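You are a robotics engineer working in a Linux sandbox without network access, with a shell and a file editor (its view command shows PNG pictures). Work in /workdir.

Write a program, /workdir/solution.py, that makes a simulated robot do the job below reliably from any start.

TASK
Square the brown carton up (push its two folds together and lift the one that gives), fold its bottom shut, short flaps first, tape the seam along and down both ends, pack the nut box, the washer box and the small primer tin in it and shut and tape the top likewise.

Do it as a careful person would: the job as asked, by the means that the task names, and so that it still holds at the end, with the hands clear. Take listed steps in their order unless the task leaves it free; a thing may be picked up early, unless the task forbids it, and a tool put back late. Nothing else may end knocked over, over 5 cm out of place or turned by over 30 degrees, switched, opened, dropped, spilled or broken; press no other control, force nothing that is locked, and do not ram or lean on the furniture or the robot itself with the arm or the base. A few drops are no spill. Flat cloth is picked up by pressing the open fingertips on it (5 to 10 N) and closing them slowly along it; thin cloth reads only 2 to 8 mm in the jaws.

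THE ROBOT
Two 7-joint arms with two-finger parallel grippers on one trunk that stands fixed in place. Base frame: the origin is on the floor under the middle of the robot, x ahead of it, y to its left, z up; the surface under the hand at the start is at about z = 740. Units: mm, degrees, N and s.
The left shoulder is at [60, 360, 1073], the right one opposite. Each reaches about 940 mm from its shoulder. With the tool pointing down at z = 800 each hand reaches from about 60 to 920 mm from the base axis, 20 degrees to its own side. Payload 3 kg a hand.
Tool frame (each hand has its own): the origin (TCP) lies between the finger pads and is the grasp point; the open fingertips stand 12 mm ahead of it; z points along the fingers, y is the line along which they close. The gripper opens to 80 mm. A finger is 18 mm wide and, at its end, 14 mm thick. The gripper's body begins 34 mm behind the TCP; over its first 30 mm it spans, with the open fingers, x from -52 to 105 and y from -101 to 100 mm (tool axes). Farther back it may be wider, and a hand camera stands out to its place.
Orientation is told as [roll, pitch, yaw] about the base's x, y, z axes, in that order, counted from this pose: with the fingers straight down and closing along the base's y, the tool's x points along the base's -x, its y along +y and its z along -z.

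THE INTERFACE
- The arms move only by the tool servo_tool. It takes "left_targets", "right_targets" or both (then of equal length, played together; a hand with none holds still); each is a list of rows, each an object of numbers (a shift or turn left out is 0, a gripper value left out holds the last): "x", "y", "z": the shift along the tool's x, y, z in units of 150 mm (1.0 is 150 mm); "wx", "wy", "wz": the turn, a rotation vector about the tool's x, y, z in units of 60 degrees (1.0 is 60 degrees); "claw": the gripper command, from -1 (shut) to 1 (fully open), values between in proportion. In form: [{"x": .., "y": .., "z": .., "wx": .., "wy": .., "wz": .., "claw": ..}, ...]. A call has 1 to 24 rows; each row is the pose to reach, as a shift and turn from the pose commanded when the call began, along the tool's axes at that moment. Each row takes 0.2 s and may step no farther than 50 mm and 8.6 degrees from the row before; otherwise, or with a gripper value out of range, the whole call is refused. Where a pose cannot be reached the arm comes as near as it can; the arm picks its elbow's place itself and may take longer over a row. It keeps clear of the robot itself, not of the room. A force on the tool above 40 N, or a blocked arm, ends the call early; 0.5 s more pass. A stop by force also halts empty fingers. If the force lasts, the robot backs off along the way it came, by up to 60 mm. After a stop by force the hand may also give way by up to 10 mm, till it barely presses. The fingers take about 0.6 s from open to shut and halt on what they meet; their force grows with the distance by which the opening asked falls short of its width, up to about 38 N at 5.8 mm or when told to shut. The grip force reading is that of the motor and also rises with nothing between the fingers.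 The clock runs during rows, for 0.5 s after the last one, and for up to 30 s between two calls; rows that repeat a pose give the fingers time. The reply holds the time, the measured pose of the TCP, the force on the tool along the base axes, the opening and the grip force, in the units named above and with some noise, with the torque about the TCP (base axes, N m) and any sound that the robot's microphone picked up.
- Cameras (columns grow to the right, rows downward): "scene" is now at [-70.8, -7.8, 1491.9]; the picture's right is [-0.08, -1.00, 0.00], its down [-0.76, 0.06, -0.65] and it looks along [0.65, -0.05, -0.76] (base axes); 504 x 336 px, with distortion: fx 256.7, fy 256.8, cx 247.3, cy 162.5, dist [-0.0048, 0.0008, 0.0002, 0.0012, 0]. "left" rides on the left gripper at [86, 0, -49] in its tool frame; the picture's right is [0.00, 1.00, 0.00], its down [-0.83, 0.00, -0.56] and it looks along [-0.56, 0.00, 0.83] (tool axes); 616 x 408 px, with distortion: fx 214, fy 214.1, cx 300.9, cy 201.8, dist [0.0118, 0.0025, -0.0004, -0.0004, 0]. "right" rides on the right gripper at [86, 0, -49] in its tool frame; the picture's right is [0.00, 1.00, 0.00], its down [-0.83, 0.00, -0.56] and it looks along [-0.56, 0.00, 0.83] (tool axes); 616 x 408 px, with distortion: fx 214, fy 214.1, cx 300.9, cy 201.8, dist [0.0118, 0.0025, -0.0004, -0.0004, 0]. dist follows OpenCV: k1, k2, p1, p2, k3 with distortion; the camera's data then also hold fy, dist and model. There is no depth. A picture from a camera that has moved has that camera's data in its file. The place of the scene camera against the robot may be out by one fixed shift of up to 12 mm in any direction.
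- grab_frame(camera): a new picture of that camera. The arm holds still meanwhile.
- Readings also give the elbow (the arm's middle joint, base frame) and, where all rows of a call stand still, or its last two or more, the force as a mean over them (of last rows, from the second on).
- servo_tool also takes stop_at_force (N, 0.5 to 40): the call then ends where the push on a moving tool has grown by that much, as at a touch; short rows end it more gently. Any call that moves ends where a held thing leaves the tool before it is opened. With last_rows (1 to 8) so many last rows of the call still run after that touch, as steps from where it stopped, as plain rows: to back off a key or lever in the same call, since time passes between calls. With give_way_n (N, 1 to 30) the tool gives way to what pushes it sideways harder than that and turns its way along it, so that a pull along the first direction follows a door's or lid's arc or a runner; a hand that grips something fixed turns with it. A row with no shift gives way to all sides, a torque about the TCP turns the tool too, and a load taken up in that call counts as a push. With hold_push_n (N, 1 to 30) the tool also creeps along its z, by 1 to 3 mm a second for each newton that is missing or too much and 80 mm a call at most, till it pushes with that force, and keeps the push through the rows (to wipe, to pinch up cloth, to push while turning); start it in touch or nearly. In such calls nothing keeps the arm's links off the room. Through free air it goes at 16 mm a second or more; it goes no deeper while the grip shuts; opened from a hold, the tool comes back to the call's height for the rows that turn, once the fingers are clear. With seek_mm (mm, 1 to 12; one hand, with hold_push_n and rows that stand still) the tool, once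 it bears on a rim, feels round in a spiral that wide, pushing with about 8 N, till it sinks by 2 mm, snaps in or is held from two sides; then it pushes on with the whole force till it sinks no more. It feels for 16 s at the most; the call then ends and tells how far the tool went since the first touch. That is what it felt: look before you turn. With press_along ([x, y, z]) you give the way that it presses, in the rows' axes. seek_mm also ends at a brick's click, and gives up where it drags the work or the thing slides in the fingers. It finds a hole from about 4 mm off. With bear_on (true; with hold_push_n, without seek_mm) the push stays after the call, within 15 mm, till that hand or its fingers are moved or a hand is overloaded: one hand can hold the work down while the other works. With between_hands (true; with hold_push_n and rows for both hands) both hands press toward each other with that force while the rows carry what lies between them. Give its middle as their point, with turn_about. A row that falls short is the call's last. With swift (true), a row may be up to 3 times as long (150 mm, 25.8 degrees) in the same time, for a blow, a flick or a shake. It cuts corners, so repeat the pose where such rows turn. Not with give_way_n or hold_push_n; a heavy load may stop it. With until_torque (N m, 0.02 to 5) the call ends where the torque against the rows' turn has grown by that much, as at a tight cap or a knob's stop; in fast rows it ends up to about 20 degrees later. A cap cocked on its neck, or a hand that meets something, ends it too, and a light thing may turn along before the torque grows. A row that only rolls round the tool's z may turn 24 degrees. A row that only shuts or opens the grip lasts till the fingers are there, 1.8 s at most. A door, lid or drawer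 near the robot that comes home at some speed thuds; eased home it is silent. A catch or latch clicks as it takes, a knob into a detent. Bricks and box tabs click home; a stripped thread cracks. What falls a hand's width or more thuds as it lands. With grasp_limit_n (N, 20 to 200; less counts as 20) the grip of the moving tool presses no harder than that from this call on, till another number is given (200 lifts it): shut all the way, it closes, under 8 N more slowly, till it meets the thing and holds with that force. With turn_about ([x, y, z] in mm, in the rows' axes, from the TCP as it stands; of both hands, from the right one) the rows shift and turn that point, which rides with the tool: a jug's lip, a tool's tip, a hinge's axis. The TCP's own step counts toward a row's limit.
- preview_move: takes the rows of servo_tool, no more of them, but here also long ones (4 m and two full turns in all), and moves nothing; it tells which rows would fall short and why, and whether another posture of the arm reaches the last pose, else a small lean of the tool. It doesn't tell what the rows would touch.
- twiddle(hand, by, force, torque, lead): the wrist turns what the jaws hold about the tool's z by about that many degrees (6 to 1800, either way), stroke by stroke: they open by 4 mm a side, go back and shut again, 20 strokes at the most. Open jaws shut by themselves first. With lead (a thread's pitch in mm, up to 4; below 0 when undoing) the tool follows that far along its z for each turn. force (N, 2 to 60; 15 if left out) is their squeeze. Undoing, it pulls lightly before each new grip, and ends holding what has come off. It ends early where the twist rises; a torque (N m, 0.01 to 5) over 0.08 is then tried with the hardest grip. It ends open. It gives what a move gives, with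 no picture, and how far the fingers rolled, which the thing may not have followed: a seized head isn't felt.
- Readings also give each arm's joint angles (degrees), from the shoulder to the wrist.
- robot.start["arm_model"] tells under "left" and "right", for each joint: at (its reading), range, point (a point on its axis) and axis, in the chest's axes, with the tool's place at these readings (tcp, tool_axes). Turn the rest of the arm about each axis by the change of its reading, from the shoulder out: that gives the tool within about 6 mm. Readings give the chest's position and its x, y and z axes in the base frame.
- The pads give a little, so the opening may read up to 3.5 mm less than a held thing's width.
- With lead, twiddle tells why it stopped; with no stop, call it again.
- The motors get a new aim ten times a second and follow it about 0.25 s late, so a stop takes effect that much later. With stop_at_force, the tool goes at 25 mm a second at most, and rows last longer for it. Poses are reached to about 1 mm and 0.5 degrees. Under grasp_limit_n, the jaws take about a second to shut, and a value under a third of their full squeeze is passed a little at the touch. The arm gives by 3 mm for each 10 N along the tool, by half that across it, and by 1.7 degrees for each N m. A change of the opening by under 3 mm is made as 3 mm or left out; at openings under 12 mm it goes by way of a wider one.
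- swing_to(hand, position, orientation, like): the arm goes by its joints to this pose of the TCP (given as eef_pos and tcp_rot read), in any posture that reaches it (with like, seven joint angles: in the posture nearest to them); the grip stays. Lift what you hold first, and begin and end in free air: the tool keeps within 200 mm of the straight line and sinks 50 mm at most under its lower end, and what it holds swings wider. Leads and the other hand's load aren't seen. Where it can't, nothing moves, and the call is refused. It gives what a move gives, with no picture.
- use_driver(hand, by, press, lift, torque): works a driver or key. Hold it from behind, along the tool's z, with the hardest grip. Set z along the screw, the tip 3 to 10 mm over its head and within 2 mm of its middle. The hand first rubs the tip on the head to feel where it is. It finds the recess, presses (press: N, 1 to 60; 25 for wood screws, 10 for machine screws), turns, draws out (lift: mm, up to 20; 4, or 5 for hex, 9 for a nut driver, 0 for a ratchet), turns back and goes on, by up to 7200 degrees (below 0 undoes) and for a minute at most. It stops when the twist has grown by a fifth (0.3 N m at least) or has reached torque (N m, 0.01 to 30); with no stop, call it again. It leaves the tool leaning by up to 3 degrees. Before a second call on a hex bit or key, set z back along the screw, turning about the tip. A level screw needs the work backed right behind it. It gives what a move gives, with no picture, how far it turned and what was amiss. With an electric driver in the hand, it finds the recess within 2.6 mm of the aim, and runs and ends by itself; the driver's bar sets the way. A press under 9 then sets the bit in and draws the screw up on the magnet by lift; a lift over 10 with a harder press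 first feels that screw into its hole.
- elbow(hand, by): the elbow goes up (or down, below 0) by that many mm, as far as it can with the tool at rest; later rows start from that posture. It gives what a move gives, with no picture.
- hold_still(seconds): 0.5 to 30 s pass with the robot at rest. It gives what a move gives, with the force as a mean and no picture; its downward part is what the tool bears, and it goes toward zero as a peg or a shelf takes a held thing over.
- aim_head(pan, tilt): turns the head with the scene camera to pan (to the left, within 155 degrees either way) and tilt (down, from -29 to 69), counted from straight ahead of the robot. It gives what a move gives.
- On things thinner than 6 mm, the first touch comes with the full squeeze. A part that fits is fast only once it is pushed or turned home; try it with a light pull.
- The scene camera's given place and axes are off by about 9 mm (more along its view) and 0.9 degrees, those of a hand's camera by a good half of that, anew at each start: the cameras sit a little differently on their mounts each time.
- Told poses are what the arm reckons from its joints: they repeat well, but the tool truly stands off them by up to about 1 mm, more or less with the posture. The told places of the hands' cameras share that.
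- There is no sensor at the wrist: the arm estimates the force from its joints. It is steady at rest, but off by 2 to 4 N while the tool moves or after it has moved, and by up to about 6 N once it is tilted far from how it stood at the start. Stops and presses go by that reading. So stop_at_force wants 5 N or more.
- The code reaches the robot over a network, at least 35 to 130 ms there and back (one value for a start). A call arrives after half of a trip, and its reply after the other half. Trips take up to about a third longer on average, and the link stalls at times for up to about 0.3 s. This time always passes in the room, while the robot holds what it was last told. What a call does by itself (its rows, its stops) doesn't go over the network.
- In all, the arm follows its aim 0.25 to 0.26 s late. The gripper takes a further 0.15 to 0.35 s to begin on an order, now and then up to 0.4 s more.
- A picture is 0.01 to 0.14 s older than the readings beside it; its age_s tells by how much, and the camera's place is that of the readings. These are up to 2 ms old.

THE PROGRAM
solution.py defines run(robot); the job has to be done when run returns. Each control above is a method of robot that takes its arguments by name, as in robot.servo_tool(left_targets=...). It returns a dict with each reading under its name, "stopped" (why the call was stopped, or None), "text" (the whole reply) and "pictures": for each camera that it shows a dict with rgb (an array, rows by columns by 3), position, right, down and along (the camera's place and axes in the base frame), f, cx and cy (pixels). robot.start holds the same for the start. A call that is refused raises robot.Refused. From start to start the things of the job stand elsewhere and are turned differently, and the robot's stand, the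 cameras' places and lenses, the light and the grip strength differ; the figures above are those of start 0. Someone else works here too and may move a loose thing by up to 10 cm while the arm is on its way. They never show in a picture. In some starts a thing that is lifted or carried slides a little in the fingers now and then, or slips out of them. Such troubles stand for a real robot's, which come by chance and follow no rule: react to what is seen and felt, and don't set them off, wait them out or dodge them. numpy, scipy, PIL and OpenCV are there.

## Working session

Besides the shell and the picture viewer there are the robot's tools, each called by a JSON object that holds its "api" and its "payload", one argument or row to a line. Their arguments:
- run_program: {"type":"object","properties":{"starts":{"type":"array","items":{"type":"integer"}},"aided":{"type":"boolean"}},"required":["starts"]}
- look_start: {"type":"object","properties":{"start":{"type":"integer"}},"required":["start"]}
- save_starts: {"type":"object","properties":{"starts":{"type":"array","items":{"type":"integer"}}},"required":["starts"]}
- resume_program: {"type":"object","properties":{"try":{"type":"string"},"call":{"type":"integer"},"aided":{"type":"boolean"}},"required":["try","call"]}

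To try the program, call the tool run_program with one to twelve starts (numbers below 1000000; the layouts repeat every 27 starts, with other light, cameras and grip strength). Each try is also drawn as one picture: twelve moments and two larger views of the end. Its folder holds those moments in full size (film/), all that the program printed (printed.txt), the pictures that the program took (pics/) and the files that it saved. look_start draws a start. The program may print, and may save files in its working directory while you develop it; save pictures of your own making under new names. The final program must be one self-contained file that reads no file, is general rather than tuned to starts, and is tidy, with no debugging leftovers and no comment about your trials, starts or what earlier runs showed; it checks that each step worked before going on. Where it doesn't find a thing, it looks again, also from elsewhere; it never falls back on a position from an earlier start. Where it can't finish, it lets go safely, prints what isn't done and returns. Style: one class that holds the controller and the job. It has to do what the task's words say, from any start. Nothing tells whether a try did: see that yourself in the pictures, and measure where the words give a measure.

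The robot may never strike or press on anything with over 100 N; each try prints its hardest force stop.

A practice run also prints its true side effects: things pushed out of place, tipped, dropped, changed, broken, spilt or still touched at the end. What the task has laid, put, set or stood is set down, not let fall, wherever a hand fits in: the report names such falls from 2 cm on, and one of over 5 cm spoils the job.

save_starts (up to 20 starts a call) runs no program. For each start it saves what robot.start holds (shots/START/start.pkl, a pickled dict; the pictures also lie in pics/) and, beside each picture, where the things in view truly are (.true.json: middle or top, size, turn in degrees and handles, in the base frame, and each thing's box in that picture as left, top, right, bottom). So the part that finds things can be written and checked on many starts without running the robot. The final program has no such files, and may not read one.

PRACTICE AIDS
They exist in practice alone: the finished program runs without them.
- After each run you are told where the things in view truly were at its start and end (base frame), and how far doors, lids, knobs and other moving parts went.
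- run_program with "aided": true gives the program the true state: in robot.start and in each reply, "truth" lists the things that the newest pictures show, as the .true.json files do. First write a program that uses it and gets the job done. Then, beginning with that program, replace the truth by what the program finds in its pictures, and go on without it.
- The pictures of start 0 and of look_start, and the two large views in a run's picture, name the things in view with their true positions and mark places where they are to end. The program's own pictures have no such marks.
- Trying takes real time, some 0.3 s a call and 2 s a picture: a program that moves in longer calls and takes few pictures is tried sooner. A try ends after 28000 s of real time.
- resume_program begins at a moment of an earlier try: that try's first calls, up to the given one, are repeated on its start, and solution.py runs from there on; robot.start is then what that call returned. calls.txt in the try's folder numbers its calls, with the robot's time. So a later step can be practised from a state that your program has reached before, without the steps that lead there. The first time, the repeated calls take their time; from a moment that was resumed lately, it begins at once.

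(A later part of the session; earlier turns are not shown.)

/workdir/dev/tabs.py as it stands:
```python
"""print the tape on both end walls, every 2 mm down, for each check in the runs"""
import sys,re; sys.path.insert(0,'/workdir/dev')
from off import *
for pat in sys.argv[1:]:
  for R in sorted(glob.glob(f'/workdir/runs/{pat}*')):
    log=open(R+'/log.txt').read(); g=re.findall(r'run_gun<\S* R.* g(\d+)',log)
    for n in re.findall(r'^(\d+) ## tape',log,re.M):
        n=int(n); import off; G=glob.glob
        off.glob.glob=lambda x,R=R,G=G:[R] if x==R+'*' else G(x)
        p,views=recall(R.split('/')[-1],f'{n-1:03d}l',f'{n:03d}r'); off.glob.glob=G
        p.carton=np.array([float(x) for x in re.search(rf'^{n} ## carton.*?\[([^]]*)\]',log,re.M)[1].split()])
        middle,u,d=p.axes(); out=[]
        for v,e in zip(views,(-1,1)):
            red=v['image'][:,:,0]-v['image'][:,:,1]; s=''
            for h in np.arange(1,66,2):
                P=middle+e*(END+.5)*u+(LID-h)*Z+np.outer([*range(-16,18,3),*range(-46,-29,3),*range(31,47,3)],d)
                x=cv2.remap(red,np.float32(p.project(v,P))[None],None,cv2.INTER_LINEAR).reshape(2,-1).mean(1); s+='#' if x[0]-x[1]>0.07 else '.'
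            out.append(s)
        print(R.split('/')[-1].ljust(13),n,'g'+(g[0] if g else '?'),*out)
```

{"api": "run_program", "payload": {
  "starts": [2,17,21,22,25,0,1,3],
  "aided": true
}}

```text
start 2: the program ran to its end; ended at 762 s after 339 calls; force stops 0; side effects: none; picture: runs/078_start2/film.png
truly, at the start (base frame, mm): brown carton middle [690.0, -265.0, 742.0], turned -90.0 degrees; nut box middle [582.0, 5.0, 759.0], turned 82.0 degrees; brown carton inside top [645.0, -265.0, 828.0], turned -90.0 degrees; washer box middle [792.0, 94.0, 756.0], turned 147.0 degrees; small primer tin middle [742.0, 3.0, 760.0], turned -155.0 degrees; brown carton front bottom flap middle [596.0, -265.0, 742.0], turned to 0.0 degrees (shut 90.0, open 0.0); brown carton left bottom flap middle [600.0, -230.0, 749.0], turned to 0.0 degrees (shut 90.0, open 0.0); brown carton back bottom flap middle [596.0, -435.0, 752.0], turned to 0.0 degrees (shut 90.0, open 0.0); brown carton right bottom flap middle [600.0, -470.0, 745.0], turned to -0.0 degrees (shut 90.0, open 0.0); brown carton left wall middle [690.0, -230.0, 749.0], turned to 2.0 degrees (shut 90.0, open 0.0); brown carton back wall middle [690.0, -435.0, 752.0], turned to 178.0 degrees (shut 90.0, open 0.0)
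truly, at the end (base frame, mm): brown carton middle [635.0, -236.0, 792.0], turned 176.0 degrees; brown carton front top flap middle [638.0, -193.0, 843.0], turned to 90.2 degrees (shut 90.0, open 0.0); brown carton right top flap middle [562.0, -144.0, 839.0], turned to 89.9 degrees (shut 90.0, open 0.0); red tape gun middle [730.0, -727.0, 769.0], turned 9.0 degrees
truly, parts that move: brown carton front bottom flap turns from 90 (shut) to 0 (open) degrees: 0 at the start, -0.1 to 90.3 on the way, 90 at the end; brown carton left bottom flap turns from 90 (shut) to 0 (open) degrees: 0 at the start, 0 to 119.5 on the way, 89.7 at the end; brown carton back bottom flap turns from 90 (shut) to 0 (open) degrees: 0 at the start, 0 to 90.3 on the way, 90 at the end; brown carton right bottom flap turns from 90 (shut) to 0 (open) degrees: -0 at the start, -0 to 119.8 on the way, 89.9 at the end; brown carton left wall turns from 90 (shut) to 0 (open) degrees: 2 at the start, 2 to 132.2 on the way, 89.9 at the end; brown carton back wall turns from 90 (shut) to 0 (open) degrees: 178 at the start, 47.8 to 178 on the way, 90.1 at the end; brown carton back top flap turns from 90 (shut) to 0 (open) degrees: 0 at the start, -0.2 to 90.1 on the way, 90.1 at the end; brown carton right wall turns from 90 (shut) to 0 (open) degrees: 2 at the start, 2 to 91.6 on the way, 89.9 at the end
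All done.

start 17: the program ran to its end; ended at 836 s after 365 calls; force stops 0; side effects: none; picture: runs/078_start17/film.png
truly, at the start (base frame, mm): brown carton middle [695.0, -223.0, 742.0], turned -71.0 degrees; nut box middle [660.0, -29.0, 759.0], turned 12.0 degrees; brown carton inside top [653.0, -237.0, 828.0], turned -71.0 degrees; washer box middle [635.0, 115.0, 756.0], turned -147.0 degrees; small primer tin middle [848.0, 74.0, 760.0], turned -175.0 degrees; brown carton front bottom flap middle [606.0, -253.0, 742.0], turned to 0.0 degrees (shut 90.0, open 0.0); brown carton left bottom flap middle [598.0, -218.0, 749.0], turned to 0.0 degrees (shut 90.0, open 0.0); brown carton back bottom flap middle [660.0, -414.0, 752.0], turned to 0.0 degrees (shut 90.0, open 0.0); brown carton left wall middle [684.0, -190.0, 749.0], turned to 2.0 degrees (shut 90.0, open 0.0); brown carton back wall middle [749.0, -384.0, 752.0], turned to 178.0 degrees (shut 90.0, open 0.0); brown carton left top flap middle [769.0, -161.0, 749.0], turned to 0.0 degrees (shut 90.0, open 0.0); brown carton front top flap middle [784.0, -193.0, 742.0], turned to 0.0 degrees (shut 90.0, open 0.0); brown carton back top flap middle [838.0, -354.0, 752.0], turned to 0.0 degrees (shut 90.0, open 0.0)
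truly, at the end (base frame, mm): brown carton middle [637.0, -233.0, 792.0], turned 177.0 degrees; brown carton front top flap middle [639.0, -189.0, 843.0], turned to 90.2 degrees (shut 90.0, open 0.0); brown carton right top flap middle [563.0, -142.0, 839.0], turned to 90.0 degrees (shut 90.0, open 0.0); red tape gun middle [779.0, -621.0, 769.0], turned -5.0 degrees
truly, parts that move: brown carton front bottom flap turns from 90 (shut) to 0 (open) degrees: 0 at the start, -0.1 to 90.2 on the way, 90 at the end; brown carton left bottom flap turns from 90 (shut) to 0 (open) degrees: 0 at the start, 0 to 116.1 on the way, 89.7 at the end; brown carton back bottom flap turns from 90 (shut) to 0 (open) degrees: 0 at the start, -0.2 to 90.1 on the way, 90 at the end; brown carton left wall turns from 90 (shut) to 0 (open) degrees: 2 at the start, 2 to 131.4 on the way, 89.8 at the end; brown carton back wall turns from 90 (shut) to 0 (open) degrees: 178 at the start, 48.6 to 178 on the way, 90.2 at the end; brown carton left top flap turns from 90 (shut) to 0 (open) degrees: 0 at the start, 0 to 118 on the way, 90 at the end; brown carton front top flap turns from 90 (shut) to 0 (open) degrees: 0 at the start, -0.6 to 90.3 on the way, 90.2 at the end; brown carton back top flap turns from 90 (shut) to 0 (open) degrees: 0 at the start, 0 to 90.2 on the way, 90.2 at the end
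Trying to tape the bottom: the tape gun has turned in the fingers.
All done.

start 21: the program ran to its end; ended at 854 s after 381 calls; force stops 0; side effects: none; picture: runs/078_start21/film.png
truly, at the start (base frame, mm): brown carton middle [555.0, -272.0, 742.0], turned -67.0 degrees; nut box middle [466.0, -22.0, 759.0], turned 99.0 degrees; brown carton inside top [514.0, -289.0, 828.0], turned -67.0 degrees; washer box middle [585.0, -65.0, 756.0], turned 167.0 degrees; small primer tin middle [576.0, 49.0, 760.0], turned 119.0 degrees; brown carton left bottom flap middle [458.0, -274.0, 749.0], turned to 0.0 degrees (shut 90.0, open 0.0); brown carton front bottom flap middle [468.0, -308.0, 742.0], turned to 0.0 degrees (shut 90.0, open 0.0); brown carton left wall middle [541.0, -240.0, 749.0], turned to 2.0 degrees (shut 90.0, open 0.0); brown carton back bottom flap middle [534.0, -465.0, 752.0], turned to 0.0 degrees (shut 90.0, open 0.0); brown carton back wall middle [620.0, -429.0, 752.0], turned to 178.0 degrees (shut 90.0, open 0.0); brown carton left top flap middle [624.0, -205.0, 749.0], turned to 0.0 degrees (shut 90.0, open 0.0); brown carton front top flap middle [642.0, -236.0, 742.0], turned to 0.0 degrees (shut 90.0, open 0.0); brown carton back top flap middle [707.0, -393.0, 752.0], turned to 0.0 degrees (shut 90.0, open 0.0)
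truly, at the end (base frame, mm): brown carton middle [597.0, -244.0, 792.0], turned -174.0 degrees; brown carton front top flap middle [593.0, -201.0, 843.0], turned to 90.2 degrees (shut 90.0, open 0.0); brown carton right top flap middle [510.0, -165.0, 839.0], turned to 90.0 degrees (shut 90.0, open 0.0); brown carton right wall middle [467.0, -169.0, 792.0], turned to 89.8 degrees (shut 90.0, open 0.0); red tape gun middle [699.0, -765.0, 769.0], turned 17.0 degrees
truly, parts that move: brown carton left bottom flap turns from 90 (shut) to 0 (open) degrees: 0 at the start, 0 to 120.3 on the way, 89.7 at the end; brown carton front bottom flap turns from 90 (shut) to 0 (open) degrees: 0 at the start, -0.3 to 90.3 on the way, 90 at the end; brown carton left wall turns from 90 (shut) to 0 (open) degrees: 2 at the start, 2 to 130.9 on the way, 89.8 at the end; brown carton back bottom flap turns from 90 (shut) to 0 (open) degrees: 0 at the start, -0.2 to 90.3 on the way, 90 at the end; brown carton back wall turns from 90 (shut) to 0 (open) degrees: 178 at the start, 49.1 to 178 on the way, 90.2 at the end; brown carton left top flap turns from 90 (shut) to 0 (open) degrees: 0 at the start, 0 to 120.5 on the way, 90 at the end; brown carton front top flap turns from 90 (shut) to 0 (open) degrees: 0 at the start, -0.3 to 90.3 on the way, 90.2 at the end; brown carton back top flap turns from 90 (shut) to 0 (open) degrees: 0 at the start, 0 to 90.3 on the way, 90.3 at the end
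Trying to bring the washer box within reach: the washer box is not in the fingers.
Trying to pack the small primer tin: the small primer tin slipped out of the fingers.
All done.

start 22: the program ran to its end; ended at 806 s after 370 calls; force stops 0; side effects: none; picture: runs/078_start22/film.png
truly, at the start (base frame, mm): brown carton middle [740.0, -115.0, 742.0], turned -90.0 degrees; nut box middle [691.0, 84.0, 759.0], turned 156.0 degrees; brown carton inside top [695.0, -115.0, 828.0], turned -90.0 degrees; washer box middle [594.0, 77.0, 756.0], turned 99.0 degrees; small primer tin middle [591.0, 172.0, 760.0], turned -163.0 degrees; brown carton back bottom flap middle [646.0, -285.0, 752.0], turned to 0.0 degrees (shut 90.0, open 0.0); brown carton right bottom flap middle [650.0, -320.0, 745.0], turned to -0.0 degrees (shut 90.0, open 0.0); brown carton front bottom flap middle [646.0, -115.0, 742.0], turned to 0.0 degrees (shut 90.0, open 0.0); brown carton left bottom flap middle [650.0, -80.0, 749.0], turned to 0.0 degrees (shut 90.0, open 0.0); brown carton back wall middle [740.0, -285.0, 752.0], turned to 178.0 degrees (shut 90.0, open 0.0); brown carton left wall middle [740.0, -80.0, 749.0], turned to 2.0 degrees (shut 90.0, open 0.0); brown carton back top flap middle [834.0, -285.0, 752.0], turned to 0.0 degrees (shut 90.0, open 0.0); brown carton front top flap middle [834.0, -115.0, 742.0], turned to 0.0 degrees (shut 90.0, open 0.0); brown carton left top flap middle [830.0, -80.0, 749.0], turned to 0.0 degrees (shut 90.0, open 0.0)
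truly, at the end (base frame, mm): brown carton middle [655.0, -234.0, 792.0], turned 178.0 degrees; brown carton front top flap middle [657.0, -191.0, 843.0], turned to 90.2 degrees (shut 90.0, open 0.0); red tape gun middle [778.0, -576.0, 769.0], turned 10.0 degrees; brown carton right top flap middle [579.0, -145.0, 839.0], turned to 89.9 degrees (shut 90.0, open 0.0)
truly, parts that move: brown carton back bottom flap turns from 90 (shut) to 0 (open) degrees: 0 at the start, -0.2 to 90.2 on the way, 90 at the end; brown carton right bottom flap turns from 90 (shut) to 0 (open) degrees: -0 at the start, -0 to 118.7 on the way, 89.8 at the end; brown carton front bottom flap turns from 90 (shut) to 0 (open) degrees: 0 at the start, -0.2 to 90.2 on the way, 90 at the end; brown carton left bottom flap turns from 90 (shut) to 0 (open) degrees: 0 at the start, 0 to 119.4 on the way, 89.7 at the end; brown carton back wall turns from 90 (shut) to 0 (open) degrees: 178 at the start, 48.1 to 178 on the way, 90.2 at the end; brown carton left wall turns from 90 (shut) to 0 (open) degrees: 2 at the start, 2 to 131.9 on the way, 89.8 at the end; brown carton back top flap turns from 90 (shut) to 0 (open) degrees: 0 at the start, 0 to 90.2 on the way, 90.2 at the end; brown carton front top flap turns from 90 (shut) to 0 (open) degrees: 0 at the start, -0.1 to 90.3 on the way, 90.2 at the end
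Trying to tape the bottom: the tape gun slipped out of the fingers.
All done.

start 25: the program ran to its end; ended at 757 s after 335 calls; force stops 0; side effects: none; picture: runs/078_start25/film.png
truly, at the start (base frame, mm): brown carton middle [671.0, -216.0, 742.0], turned -80.0 degrees; nut box middle [635.0, 41.0, 759.0], turned -109.0 degrees; brown carton inside top [627.0, -224.0, 828.0], turned -80.0 degrees; washer box middle [785.0, 82.0, 756.0], turned -4.0 degrees; small primer tin middle [701.0, 186.0, 760.0], turned -58.0 degrees; brown carton front bottom flap middle [579.0, -233.0, 742.0], turned to 0.0 degrees (shut 90.0, open 0.0); brown carton back bottom flap middle [608.0, -400.0, 752.0], turned to 0.0 degrees (shut 90.0, open 0.0); brown carton left bottom flap middle [576.0, -198.0, 749.0], turned to 0.0 degrees (shut 90.0, open 0.0); brown carton back wall middle [701.0, -384.0, 752.0], turned to 178.0 degrees (shut 90.0, open 0.0); brown carton left wall middle [665.0, -182.0, 749.0], turned to 2.0 degrees (shut 90.0, open 0.0); brown carton front top flap middle [763.0, -200.0, 742.0], turned to 0.0 degrees (shut 90.0, open 0.0); brown carton left top flap middle [753.0, -166.0, 749.0], turned to 0.0 degrees (shut 90.0, open 0.0); brown carton back top flap middle [793.0, -367.0, 752.0], turned to 0.0 degrees (shut 90.0, open 0.0)
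truly, at the end (base frame, mm): brown carton middle [656.0, -228.0, 792.0], turned 178.0 degrees; brown carton front top flap middle [658.0, -185.0, 843.0], turned to 90.2 degrees (shut 90.0, open 0.0); brown carton right top flap middle [580.0, -138.0, 839.0], turned to 90.0 degrees (shut 90.0, open 0.0)
truly, parts that move: brown carton front bottom flap turns from 90 (shut) to 0 (open) degrees: 0 at the start, -0.1 to 90.3 on the way, 90 at the end; brown carton back bottom flap turns from 90 (shut) to 0 (open) degrees: 0 at the start, -0.1 to 90.3 on the way, 90 at the end; brown carton left bottom flap turns from 90 (shut) to 0 (open) degrees: 0 at the start, 0 to 119.1 on the way, 89.7 at the end; brown carton back wall turns from 90 (shut) to 0 (open) degrees: 178 at the start, 48.5 to 178 on the way, 90.3 at the end; brown carton left wall turns from 90 (shut) to 0 (open) degrees: 2 at the start, 2 to 131.5 on the way, 89.7 at the end; brown carton front top flap turns from 90 (shut) to 0 (open) degrees: 0 at the start, 0 to 90.3 on the way, 90.2 at the end; brown carton left top flap turns from 90 (shut) to 0 (open) degrees: 0 at the start, 0 to 118 on the way, 90 at the end; brown carton back top flap turns from 90 (shut) to 0 (open) degrees: 0 at the start, -0.2 to 90.3 on the way, 90.3 at the end
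All done.

start 0: the program ran to its end; ended at 684 s after 304 calls; force stops 0; side effects: none; picture: runs/078_start0/film.png
truly, at the start (base frame, mm): brown carton middle [551.0, -152.0, 742.0], turned -61.0 degrees; nut box middle [725.0, 138.0, 759.0], turned -68.0 degrees; brown carton inside top [512.0, -174.0, 828.0], turned -61.0 degrees; washer box middle [551.0, 178.0, 756.0], turned 109.0 degrees; small primer tin middle [459.0, 99.0, 760.0], turned 52.0 degrees; brown carton back bottom flap middle [551.0, -346.0, 752.0], turned to 0.0 degrees (shut 90.0, open 0.0); brown carton front bottom flap middle [469.0, -198.0, 742.0], turned to 0.0 degrees (shut 90.0, open 0.0); brown carton left bottom flap middle [455.0, -165.0, 749.0], turned to 0.0 degrees (shut 90.0, open 0.0); brown carton back wall middle [633.0, -301.0, 752.0], turned to 178.0 degrees (shut 90.0, open 0.0); brown carton left top flap middle [612.0, -78.0, 749.0], turned to 0.0 degrees (shut 90.0, open 0.0); brown carton left wall middle [534.0, -121.0, 749.0], turned to 2.0 degrees (shut 90.0, open 0.0); brown carton front top flap middle [633.0, -107.0, 742.0], turned to 0.0 degrees (shut 90.0, open 0.0); brown carton back top flap middle [715.0, -255.0, 752.0], turned to 0.0 degrees (shut 90.0, open 0.0)
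truly, at the end (base frame, mm): brown carton middle [596.0, -258.0, 792.0], turned -174.0 degrees; brown carton front top flap middle [591.0, -215.0, 843.0], turned to 90.2 degrees (shut 90.0, open 0.0); brown carton right top flap middle [508.0, -180.0, 839.0], turned to 90.0 degrees (shut 90.0, open 0.0); brown carton right wall middle [465.0, -185.0, 792.0], turned to 89.8 degrees (shut 90.0, open 0.0); red tape gun middle [757.0, -649.0, 769.0], turned -14.0 degrees; brown carton back top flap middle [582.0, -129.0, 843.0], turned to 90.3 degrees (shut 90.0, open 0.0)
truly, parts that move: brown carton back bottom flap turns from 90 (shut) to 0 (open) degrees: 0 at the start, -0.1 to 90.3 on the way, 90 at the end; brown carton front bottom flap turns from 90 (shut) to 0 (open) degrees: 0 at the start, -0.1 to 90.3 on the way, 90 at the end; brown carton left bottom flap turns from 90 (shut) to 0 (open) degrees: 0 at the start, 0 to 119.7 on the way, 89.7 at the end; brown carton back wall turns from 90 (shut) to 0 (open) degrees: 178 at the start, 48.2 to 178 on the way, 90.2 at the end; brown carton left top flap turns from 90 (shut) to 0 (open) degrees: 0 at the start, 0 to 121.1 on the way, 90 at the end; brown carton left wall turns from 90 (shut) to 0 (open) degrees: 2 at the start, 2 to 131.8 on the way, 89.8 at the end; brown carton front top flap turns from 90 (shut) to 0 (open) degrees: 0 at the start, -0.2 to 90.3 on the way, 90.2 at the end; brown carton back top flap turns from 90 (shut) to 0 (open) degrees: 0 at the start, 0 to 90.3 on the way, 90.3 at the end
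All done.

start 1: the program ran to its end; ended at 718 s after 321 calls; force stops 0; side effects: none; picture: runs/078_start1/film.png
truly, at the start (base frame, mm): brown carton middle [694.0, -114.0, 742.0], turned -116.0 degrees; nut box middle [607.0, 251.0, 759.0], turned -149.0 degrees; brown carton inside top [654.0, -94.0, 828.0], turned -116.0 degrees; washer box middle [560.0, 76.0, 756.0], turned 95.0 degrees; small primer tin middle [639.0, 114.0, 760.0], turned 154.0 degrees; brown carton back wall middle [620.0, -267.0, 752.0], turned to 178.0 degrees (shut 90.0, open 0.0); brown carton back top flap middle [704.0, -308.0, 752.0], turned to 0.0 degrees (shut 90.0, open 0.0); brown carton back bottom flap middle [535.0, -226.0, 752.0], turned to 0.0 degrees (shut 90.0, open 0.0); brown carton front top flap middle [778.0, -155.0, 742.0], turned to 0.0 degrees (shut 90.0, open 0.0); brown carton left wall middle [709.0, -82.0, 749.0], turned to 2.0 degrees (shut 90.0, open 0.0); brown carton front bottom flap middle [609.0, -73.0, 742.0], turned to 0.0 degrees (shut 90.0, open 0.0); brown carton left top flap middle [790.0, -121.0, 749.0], turned to 0.0 degrees (shut 90.0, open 0.0); brown carton left bottom flap middle [628.0, -43.0, 749.0], turned to 0.0 degrees (shut 90.0, open 0.0); red tape gun middle [712.0, -580.0, 769.0], turned 0.0 degrees; carton leaflet middle [999.0, -170.0, 873.0], turned -88.0 degrees
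truly, at the end (base frame, mm): brown carton middle [617.0, -243.0, 792.0], turned 180.0 degrees; red tape gun middle [720.0, -582.0, 769.0], turned 0.0 degrees; brown carton front top flap middle [617.0, -199.0, 843.0], turned to 90.2 degrees (shut 90.0, open 0.0); brown carton right top flap middle [538.0, -155.0, 839.0], turned to 90.0 degrees (shut 90.0, open 0.0); brown carton right wall middle [495.0, -155.0, 792.0], turned to 89.8 degrees (shut 90.0, open 0.0)
truly, parts that move: brown carton back wall turns from 90 (shut) to 0 (open) degrees: 178 at the start, 48 to 178 on the way, 90.2 at the end; brown carton back top flap turns from 90 (shut) to 0 (open) degrees: 0 at the start, -0.1 to 90.3 on the way, 90.3 at the end; brown carton back bottom flap turns from 90 (shut) to 0 (open) degrees: 0 at the start, -0.1 to 90.3 on the way, 90 at the end; brown carton front top flap turns from 90 (shut) to 0 (open) degrees: 0 at the start, -0.1 to 90.3 on the way, 90.2 at the end; brown carton left wall turns from 90 (shut) to 0 (open) degrees: 2 at the start, 2 to 132 on the way, 89.8 at the end; brown carton front bottom flap turns from 90 (shut) to 0 (open) degrees: 0 at the start, -0.1 to 90.3 on the way, 90 at the end; brown carton left top flap turns from 90 (shut) to 0 (open) degrees: 0 at the start, 0 to 120.6 on the way, 90 at the end; brown carton left bottom flap turns from 90 (shut) to 0 (open) degrees: 0 at the start, 0 to 119.5 on the way, 89.7 at the end
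All done.

start 3: the program ran to its end; ended at 709 s after 315 calls; force stops 0; side effects: none; picture: runs/078_start3/film.png
truly, at the start (base frame, mm): brown carton middle [690.0, -165.0, 742.0], turned -90.0 degrees; nut box middle [554.0, 156.0, 759.0], turned 54.0 degrees; brown carton inside top [645.0, -165.0, 828.0], turned -90.0 degrees; washer box middle [679.0, 27.0, 756.0], turned 129.0 degrees; small primer tin middle [679.0, 211.0, 760.0], turned -43.0 degrees; brown carton back bottom flap middle [596.0, -335.0, 752.0], turned to 0.0 degrees (shut 90.0, open 0.0); brown carton front bottom flap middle [596.0, -165.0, 742.0], turned to 0.0 degrees (shut 90.0, open 0.0); brown carton left bottom flap middle [600.0, -130.0, 749.0], turned to 0.0 degrees (shut 90.0, open 0.0); brown carton back wall middle [690.0, -335.0, 752.0], turned to 178.0 degrees (shut 90.0, open 0.0); brown carton left wall middle [690.0, -130.0, 749.0], turned to 2.0 degrees (shut 90.0, open 0.0); brown carton back top flap middle [784.0, -335.0, 752.0], turned to 0.0 degrees (shut 90.0, open 0.0)
truly, at the end (base frame, mm): brown carton middle [635.0, -236.0, 792.0], turned 178.0 degrees; red tape gun middle [725.0, -627.0, 769.0], turned 9.0 degrees; brown carton front top flap middle [636.0, -193.0, 843.0], turned to 90.2 degrees (shut 90.0, open 0.0); brown carton right top flap middle [559.0, -147.0, 839.0], turned to 90.0 degrees (shut 90.0, open 0.0)
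truly, parts that move: brown carton back bottom flap turns from 90 (shut) to 0 (open) degrees: 0 at the start, -0.4 to 90.3 on the way, 90 at the end; brown carton front bottom flap turns from 90 (shut) to 0 (open) degrees: 0 at the start, -0.4 to 90.3 on the way, 90 at the end; brown carton left bottom flap turns from 90 (shut) to 0 (open) degrees: 0 at the start, 0 to 118.4 on the way, 89.7 at the end; brown carton back wall turns from 90 (shut) to 0 (open) degrees: 178 at the start, 47.8 to 178 on the way, 90.2 at the end; brown carton left wall turns from 90 (shut) to 0 (open) degrees: 2 at the start, 2 to 132.2 on the way, 89.8 at the end; brown carton back top flap turns from 90 (shut) to 0 (open) degrees: 0 at the start, -0.2 to 90.3 on the way, 90.3 at the end; brown carton right bottom flap turns from 90 (shut) to 0 (open) degrees: -0 at the start, -0 to 118.5 on the way, 89.9 at the end; brown carton right wall turns from 90 (shut) to 0 (open) degrees: 2 at the start, 2 to 92.1 on the way, 89.8 at the end
All done.
```

```bash
cd /workdir; for s in 2 17 21 22 25 0 1 3; do echo "== $s"; python3 dev/odd.py 078_start$s 170; done 2>&1 | cut -c1-190; python3 dev/tabs.py runs/078_start* 2>&1 | tail -20
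```

```text
== 2
== 078_start2
32 MOVED small primer tin [742.0, 3.0, 760.0] [704.0, 57.0, 760.0] -152.0 0
32 measure small primer tin True m1.00 e0.24 [707.2 54.9 0 ] err [3.2 -2.1 0 ] tilt 0
34 MOVED small primer tin [704.0, 57.0, 760.0] [687.0, 82.0, 760.0] -150.0 0
61 confirm e0.12 n518 [1.4 -1.2 0.3] err [3 -2.6 0.5 -0.1]
168 384s lower<put_down R[698 -750 771] F[0.7 -0.8 -0.5] o22 g22 !! stopped in row 5 (right hand): the force on the tool changed by as much as was asked; the commanded po
185 carton True e0.24 e0.24 n727 [648.2 -133.1 0.6 90.1 1.1 -0.7 -0.8 0.1] drift [2.5 -2.2 -0.5] err [0.2 -3.1 -0.4 0.5 0.3 -0.7 -1.8 0.1] 2s
grip g22 touch 7.9 4.9 9.0 6.2
== 078_start21
35 RECOVER
39 MOVED washer box [585.0, -65.0, 756.0] [527.0, -8.0, 756.0] 163.0 0
144 carton True e0.22 e0.22 n615 [595.2 -175 13 89.5 45.3 86.7 35.9 85.5] drift [4.4 16.5 8 ] err [-0.3 -0.5 0 -0.5 -0.2 -0.2 -0.3 -1.5] 1s
199 carton True e0.17 e0.16 n859 [595.5 -174.6 12.8 90.3 101.5 99.5 82 66.2] drift [0.3 0.4 -0.2] err [-0.5 -0.1 -0.2 -0.1 11.3 9.5 -8.3 -23.8] 10s
262 591s pick<pack L[775 142 806] F[-0.5 -0.8 0.2] o43 g0 !! stopped in row 4 (left hand): the held thing left the tool; the commanded pose is now the measured one
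262 RECOVER
265 share green 0.0
280 hold small primer tin e0.20 n101 [2.1 0 5 -0.4]
grip g21 touch 7.3 4.7 6.0 6.4
== 078_start22
32 MOVED nut box [691.0, 84.0, 759.0] [742.0, 111.0, 759.0] 159.0 0
34 MOVED nut box [742.0, 111.0, 759.0] [763.0, 121.0, 759.0] 158.0 0
145 313s travel<tape_far_end R[769 -507 868] F[-0.1 0.5 -0.7] o0 g17 !! stopped in row 13 (right hand): the held thing left the tool; the commanded pose is now the measur
145 RECOVER
363 788s lower<put_down R[750 -599 772] F[-2.4 0.9 -1.8] o22 g22 !! stopped in row 5 (right hand): the force on the tool changed by as much as was asked; the commanded po
grip g22 touch 6.8 4.9 8.9 3.3
== 078_start25
grip g30 g31 touch 10.6 3.3 7.4 4.3
== 17
== 078_start17
132 hold tape gun e0.40 n66 [-10 0.5 -0.4 9.3]
132 RECOVER
144 carton True e0.16 e0.23 n556 [642.3 -184.1 1.3 89.6 52.1 84.1 51 85.9] drift [-0.8 -1.1 0.4] err [-0.2 -1.6 0.3 -0.4 1.1 -0.7 -1.5] 3s
253 share yellow 0.016
grip g22 touch 6.2 6.1 7.0 6.2
== 21
== 078_start21
35 RECOVER
39 MOVED washer box [585.0, -65.0, 756.0] [527.0, -8.0, 756.0] 163.0 0
144 carton True e0.22 e0.22 n615 [595.2 -175 13 89.5 45.3 86.7 35.9 85.5] drift [4.4 16.5 8 ] err [-0.3 -0.5 0 -0.5 -0.2 -0.2 -0.3 -1.5] 1s
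199 carton True e0.17 e0.16 n859 [595.5 -174.6 12.8 90.3 101.5 99.5 82 66.2] drift [0.3 0.4 -0.2] err [-0.5 -0.1 -0.2 -0.1 11.3 9.5 -8.3 -23.8] 10s
262 591s pick<pack L[775 142 806] F[-0.5 -0.8 0.2] o43 g0 !! stopped in row 4 (left hand): the held thing left the tool; the commanded pose is now the measured one
262 RECOVER
265 share green 0.0
280 hold small primer tin e0.20 n101 [2.1 0 5 -0.4]
grip g21 touch 7.3 4.7 6.0 6.4
== 22
== 078_start22
32 MOVED nut box [691.0, 84.0, 759.0] [742.0, 111.0, 759.0] 159.0 0
34 MOVED nut box [742.0, 111.0, 759.0] [763.0, 121.0, 759.0] 158.0 0
145 313s travel<tape_far_end R[769 -507 868] F[-0.1 0.5 -0.7] o0 g17 !! stopped in row 13 (right hand): the held thing left the tool; the commanded pose is now the measur
145 RECOVER
363 788s lower<put_down R[750 -599 772] F[-2.4 0.9 -1.8] o22 g22 !! stopped in row 5 (right hand): the force on the tool changed by as much as was asked; the commanded po
grip g22 touch 6.8 4.9 8.9 3.3
== 25
== 078_start25
grip g30 g31 touch 10.6 3.3 7.4 4.3
== 0
== 078_start0
grip g38 touch 7.5 4.9 7.6 3.0
== 1
== 078_start1
156 carton True e0.16 e0.17 n818 [616.4 -189.8 4.6 90.1 82.1 83.5 101.4 86.9] drift [3.5 -1.6 0.9] err [1.4 -0.3 -0.4 0.5 -8.1 -6.5 11.1 -3.1] 2s
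grip g44 touch 10.5 4.8 10.4 1.9
== 078_start17
132 hold tape gun e0.40 n66 [-10 0.5 -0.4 9.3]
132 RECOVER
144 carton True e0.16 e0.23 n556 [642.3 -184.1 1.3 89.6 52.1 84.1 51 85.9] drift [-0.8 -1.1 0.4] err [-0.2 -1.6 0.3 -0.4 1.1 -0.7 -1.5] 3s
253 share yellow 0.016
grip g22 touch 6.2 6.1 7.0 6.2
== 3
== 078_start3
314 tape 27 [20 18 18 16 16 15 15 16 15 15 15 15 14 14 14 13 13 13 14 9 9 8 8 16 16 16 16]
grip g45 touch 7.9 4.8 7.5 4.2
```

```bash
cd /workdir && cat dev/tabs.py; cat dev/odd.py; ls runs/078_start3 | head -30; ls runs/078_start3/film; cat runs/078_start3/printed.txt
```

```text
"""print the tape on both end walls, every 2 mm down, for each check in the runs"""
import sys,re; sys.path.insert(0,'/workdir/dev')
from off import *
for pat in sys.argv[1:]:
  for R in sorted(glob.glob(f'/workdir/runs/{pat}*')):
    log=open(R+'/log.txt').read(); g=re.findall(r'run_gun<\S* R.* g(\d+)',log)
    for n in re.findall(r'^(\d+) ## tape',log,re.M):
        n=int(n); import off; G=glob.glob
        off.glob.glob=lambda x,R=R,G=G:[R] if x==R+'*' else G(x)
        p,views=recall(R.split('/')[-1],f'{n-1:03d}l',f'{n:03d}r'); off.glob.glob=G
        p.carton=np.array([float(x) for x in re.search(rf'^{n} ## carton.*?\[([^]]*)\]',log,re.M)[1].split()])
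        middle,u,d=p.axes(); out=[]
        for v,e in zip(views,(-1,1)):
            red=v['image'][:,:,0]-v['image'][:,:,1]; s=''
            for h in np.arange(1,66,2):
                P=middle+e*(END+.5)*u+(LID-h)*Z+np.outer([*range(-16,18,3),*range(-46,-29,3),*range(31,47,3)],d)
                x=cv2.remap(red,np.float32(p.project(v,P))[None],None,cv2.INTER_LINEAR).reshape(2,-1).mean(1); s+='#' if x[0]-x[1]>0.07 else '.'
            out.append(s)
        print(R.split('/')[-1].ljust(13),n,'g'+(g[0] if g else '?'),*out)
"""only what is unusual in a run's log"""
import sys,re,glob,numpy as np
for R in sorted(glob.glob(f'/workdir/runs/{sys.argv[1]}*')):
    print('==',R.split('/')[-1]); grips=set(); extras=[]
    for l in open(R+'/log.txt'):
        l=re.sub(r' q\[[^]]*\]','',l); l=re.sub(r'\[ +','[',re.sub(r' +',' ',l)).strip(); show=False
        arr=[np.array([float(x) for x in a.split()]) for a in re.findall(r'\[([-0-9. nae+]+)\]',l)]
        e=[float(x) for x in re.findall(r' e(-?0\.\d+)',l)]
        if '!!' in l: show=not re.search(r'!! heard: snap(, rip)*$',l)
        elif '## carton' in l: show='False' in l or min(e)<0.17 or np.nanmax(np.abs(np.r_[arr[2][:4],0]))>3 or np.abs(arr[1]).max()>12
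        elif '## measure' in l: m=float(re.search(r' m(\S+) e',l)[1]); show='False' in l or e[0]<0.2 or m<0.55 or (len(arr)>1 and np.abs(arr[1]).max()>3)
        elif '## confirm' in l: show=e[0]<0.15 or np.abs(arr[0]).max()>3
        elif '## hold' in l: show=e[0]<0.22 or np.abs(arr[0][('gun' in l):]).max()>3.5
        elif '## tape' in l: show=not arr or len(arr[0])<24 or arr[0].min()<9
        elif '## share' in l: show=float(l.split()[-1])<0.022
        elif '## extra' in l: extras.append(round(float(l.split()[-1]),1))
        elif '##' in l: show='STEP' not in l and 'swing' not in l
        if 'grip<pick R' in l and ' o22' in l or 'grip<pick R' in l and ' o21' in l: grips.add(l.split()[-1])
        if show: print(l.replace('## ','').replace(' nan','').replace('. ',' ')[:int(sys.argv[2]) if len(sys.argv)>2 else 230])
    print('grip',*grips,'touch',*extras)
calls.txt
film
film.png
log.txt
pics
printed.txt
solution.py
state000.z
state013.z
state027.z
state037.z
state051.z
state062.z
state070.z
state079.z
state098.z
state152.z
state163.z
state172.z
state188.z
state205.z
state222.z
state231.z
state240.z
state259.z
state314.z
v002l.pkl
v002l.png
v003r.pkl
v003r.png
00_0s.png
01_56s.png
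02_81s.png
03_109s.png
04_141s.png
05_188s.png
06_239s.png
07_300s.png
08_373s.png
09_468s.png
10_584s.png
11_709s.png
All done.
```

View /workdir/runs/078_start21/film.png

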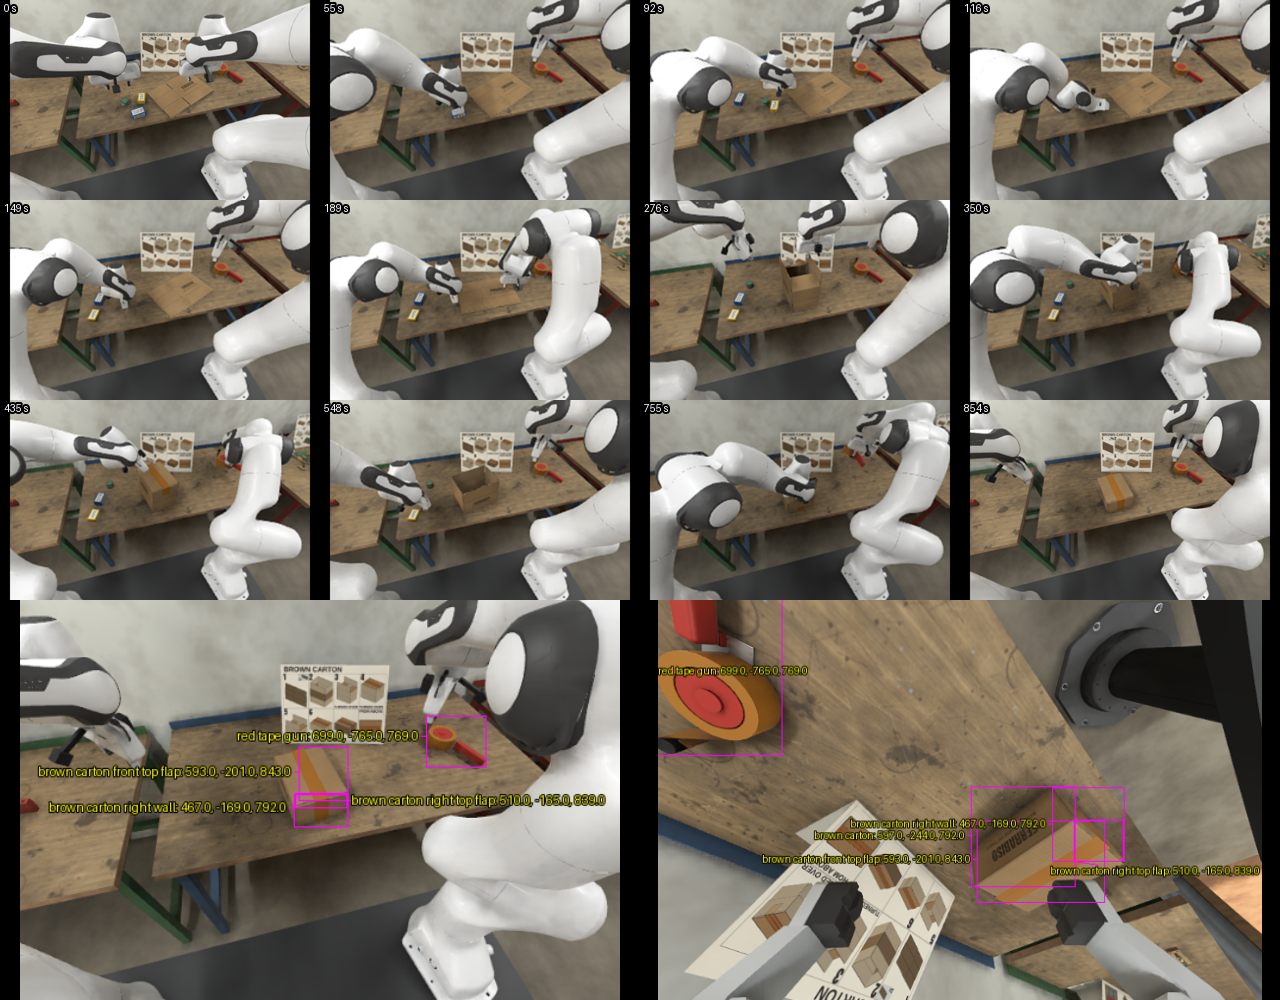

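```bash
cd /workdir && python3 dev/tabs.py 078_ 2>&1 | tail -20; cat dev/off.py; cat dev/ed.py
```

```text
078_start0    142 g38 ###############################.. ##############################...
078_start0    303 g38 ################################# #################################
078_start1    156 g44 ################################. #############################....
078_start1    320 g44 ################################# #################################
078_start17   199 g22 ###############################.. #############################....
078_start17   364 g22 ################################# #################################
078_start2    174 g23 ###############################.. #############################....
078_start2    338 g23 ################################# #################################
078_start21   199 g21 ##############################... #####################............
078_start21   380 g21 ################################# #################################
078_start22   205 g22 ###############################.. ############################.....
078_start22   369 g22 ################################# #################################
078_start25   172 g30 ###############################.. ##############################...
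078_start25   334 g30 ################################# #################################
078_start3    152 g44 ##############################... #############################....
078_start3    314 g44 #####...................######### #################################
"""offline helpers: build the class from src and feed it recorded views"""
import pickle, sys, glob, time, json, numpy as np, cv2
sys.path.insert(0,'/workdir/dev')
code=''.join(open(f).read() for f in sorted(glob.glob('/workdir/src/*.py')))
open('/tmp/built.py','w').write(code); sys.path.insert(0,'/tmp')
from built import *
np.set_printoptions(precision=2,suppress=True,linewidth=200)
class R: pass
def packer(s=0, cls=CartonPacker):
    r=R(); r.start=pickle.load(open(f'/workdir/shots/{s%27}/start.pkl','rb')); return cls(r)
def revive(p,v):
    p.readings=v['readings']; p.robot.grab_frame=lambda camera:{'pictures':{camera:v}}
    return CartonPacker.look(p,v['hand'])
def survey(path):
    s=int(path.split('start')[1].split('/')[0]); p=packer(s)
    views=[revive(p,v) for v in pickle.load(open(path,'rb'))]
    T={t['name'].replace('red ',''):t for v in views for t in v['truth']}
    return s,p,views,T
def rgb(im): return np.uint8(np.clip(np.exp(im)-12,0,255))
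def save(path,ims,cols):
    ims=list(ims)
    while len(ims)%cols: ims.append(ims[0]*0)
    W=np.vstack([np.hstack(ims[i:i+cols]) for i in range(0,len(ims),cols)])
    cv2.imwrite(path,W[:,:,::-1] if W.ndim==3 else W)
def tpose(t): return np.r_[t['centre'][:2],740.], rot(Z,t['yaw'])
def flat(T):
    if 'brown carton' not in T:
        w=T['brown carton back wall']; n=-np.array(w['axis']); u=np.array([n[1],-n[0],0])
        T['brown carton']=dict(centre=(np.array(w['pivot'])-290*u).tolist(),yaw=np.degrees(np.arctan2(u[1],u[0])))
    c=np.array(T['brown carton']['centre']); w=np.array(T['brown carton back wall']['pivot'])-c
    return np.array([c[0],c[1],np.degrees(np.arctan2(w[1],w[0])),2,0,0,0,0])
def recall(run,*tags):
    run=sorted(glob.glob(f'/workdir/runs/{run}*'))[0]; p=packer(int(run.split('start')[1])); views=[]
    import zlib
    st=[f for f in sorted(glob.glob(run+'/state*.z')) if int(f[-5:-2])<=max(13,int(tags[0][:3]))]
    if st: p.__dict__.update({k:v for k,v in pickle.loads(zlib.decompress(open(st[-1],'rb').read())).items() if k in('backdrop','on_table')})
    for t in tags:
        v=pickle.load(open(f'{run}/v{t}.pkl','rb')); v['rgb']=cv2.imread(f'{run}/v{t}.png')[:,:,::-1].copy(); v['image']=np.log(np.float32(v['rgb'])+12); views.append(v); p.__dict__.update(v['state'])
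    return p,views
def overlay(p,v,*shapes,sc=1.5):
    im=cv2.resize(v['rgb'],None,fx=sc,fy=sc,interpolation=cv2.INTER_CUBIC)
    for (strokes,solids),col in zip(shapes,((0,255,255),(255,0,255))):
        P=strokes[:,0]
        for x,y in p.project(v,P[p.visible(v,P,solids)]): cv2.circle(im,(int((x+.5)*sc),int((y+.5)*sc)),1,col,-1)
    return im[::-1,::-1]
def tool_of(v): return v['hands'][0 if v['hand']=='left' else -1][0]
def hold_shape(p,v):
    (name,(origin,axes)),(place,tool)=p.held[v['hand']],tool_of(v)
    return lambda s:p.thing_shape(name,(place+tool@(rot(Y,s[2])@origin+(s[0],0,s[1])),tool@rot(Y,s[2])@axes))
"""tiny edit helper for the src files"""
import glob
def sub(old,new,count=1):
    hits=[p for p in glob.glob('/workdir/src/*.py') if old in open(p).read()]
    assert len(hits)==1,(len(hits),old[:70]); s=open(hits[0]).read()
    assert count==0 or s.count(old)==count,(s.count(old),old[:70]); open(hits[0],'w').write(s.replace(old,new))
def method(name,new):
    import re
    for p in glob.glob('/workdir/src/*.py'):
        s=open(p).read(); m=re.search(r'^(    @staticmethod\n)?    def %s\(.*?(?=^    def |^    @|^    # ---|^\n\ndef |^\ndef |\Z)'%name,s,re.S|re.M)
        if m: open(p,'w').write(s[:m.start()]+(new.rstrip('\n')+'\n\n' if new else '')+s[m.end():]); return
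    raise KeyError(name)
```

```bash
cd /workdir && python3 - <<'E'
import cv2,numpy as np
fs=['runs/078_start3/v313l.png','runs/078_start3/film/11_709s.png','runs/078_start21/v198l.png','runs/078_start21/v199r.png']
ims=[cv2.resize(cv2.imread(f),(800,530),interpolation=cv2.INTER_CUBIC) for f in fs]
for i in (0,2,3): ims[i]=ims[i][::-1,::-1]
cv2.imwrite('/tmp/a.png',np.vstack([np.hstack(ims[:2]),np.hstack(ims[2:])]))
E
```

```text
(no output)
```

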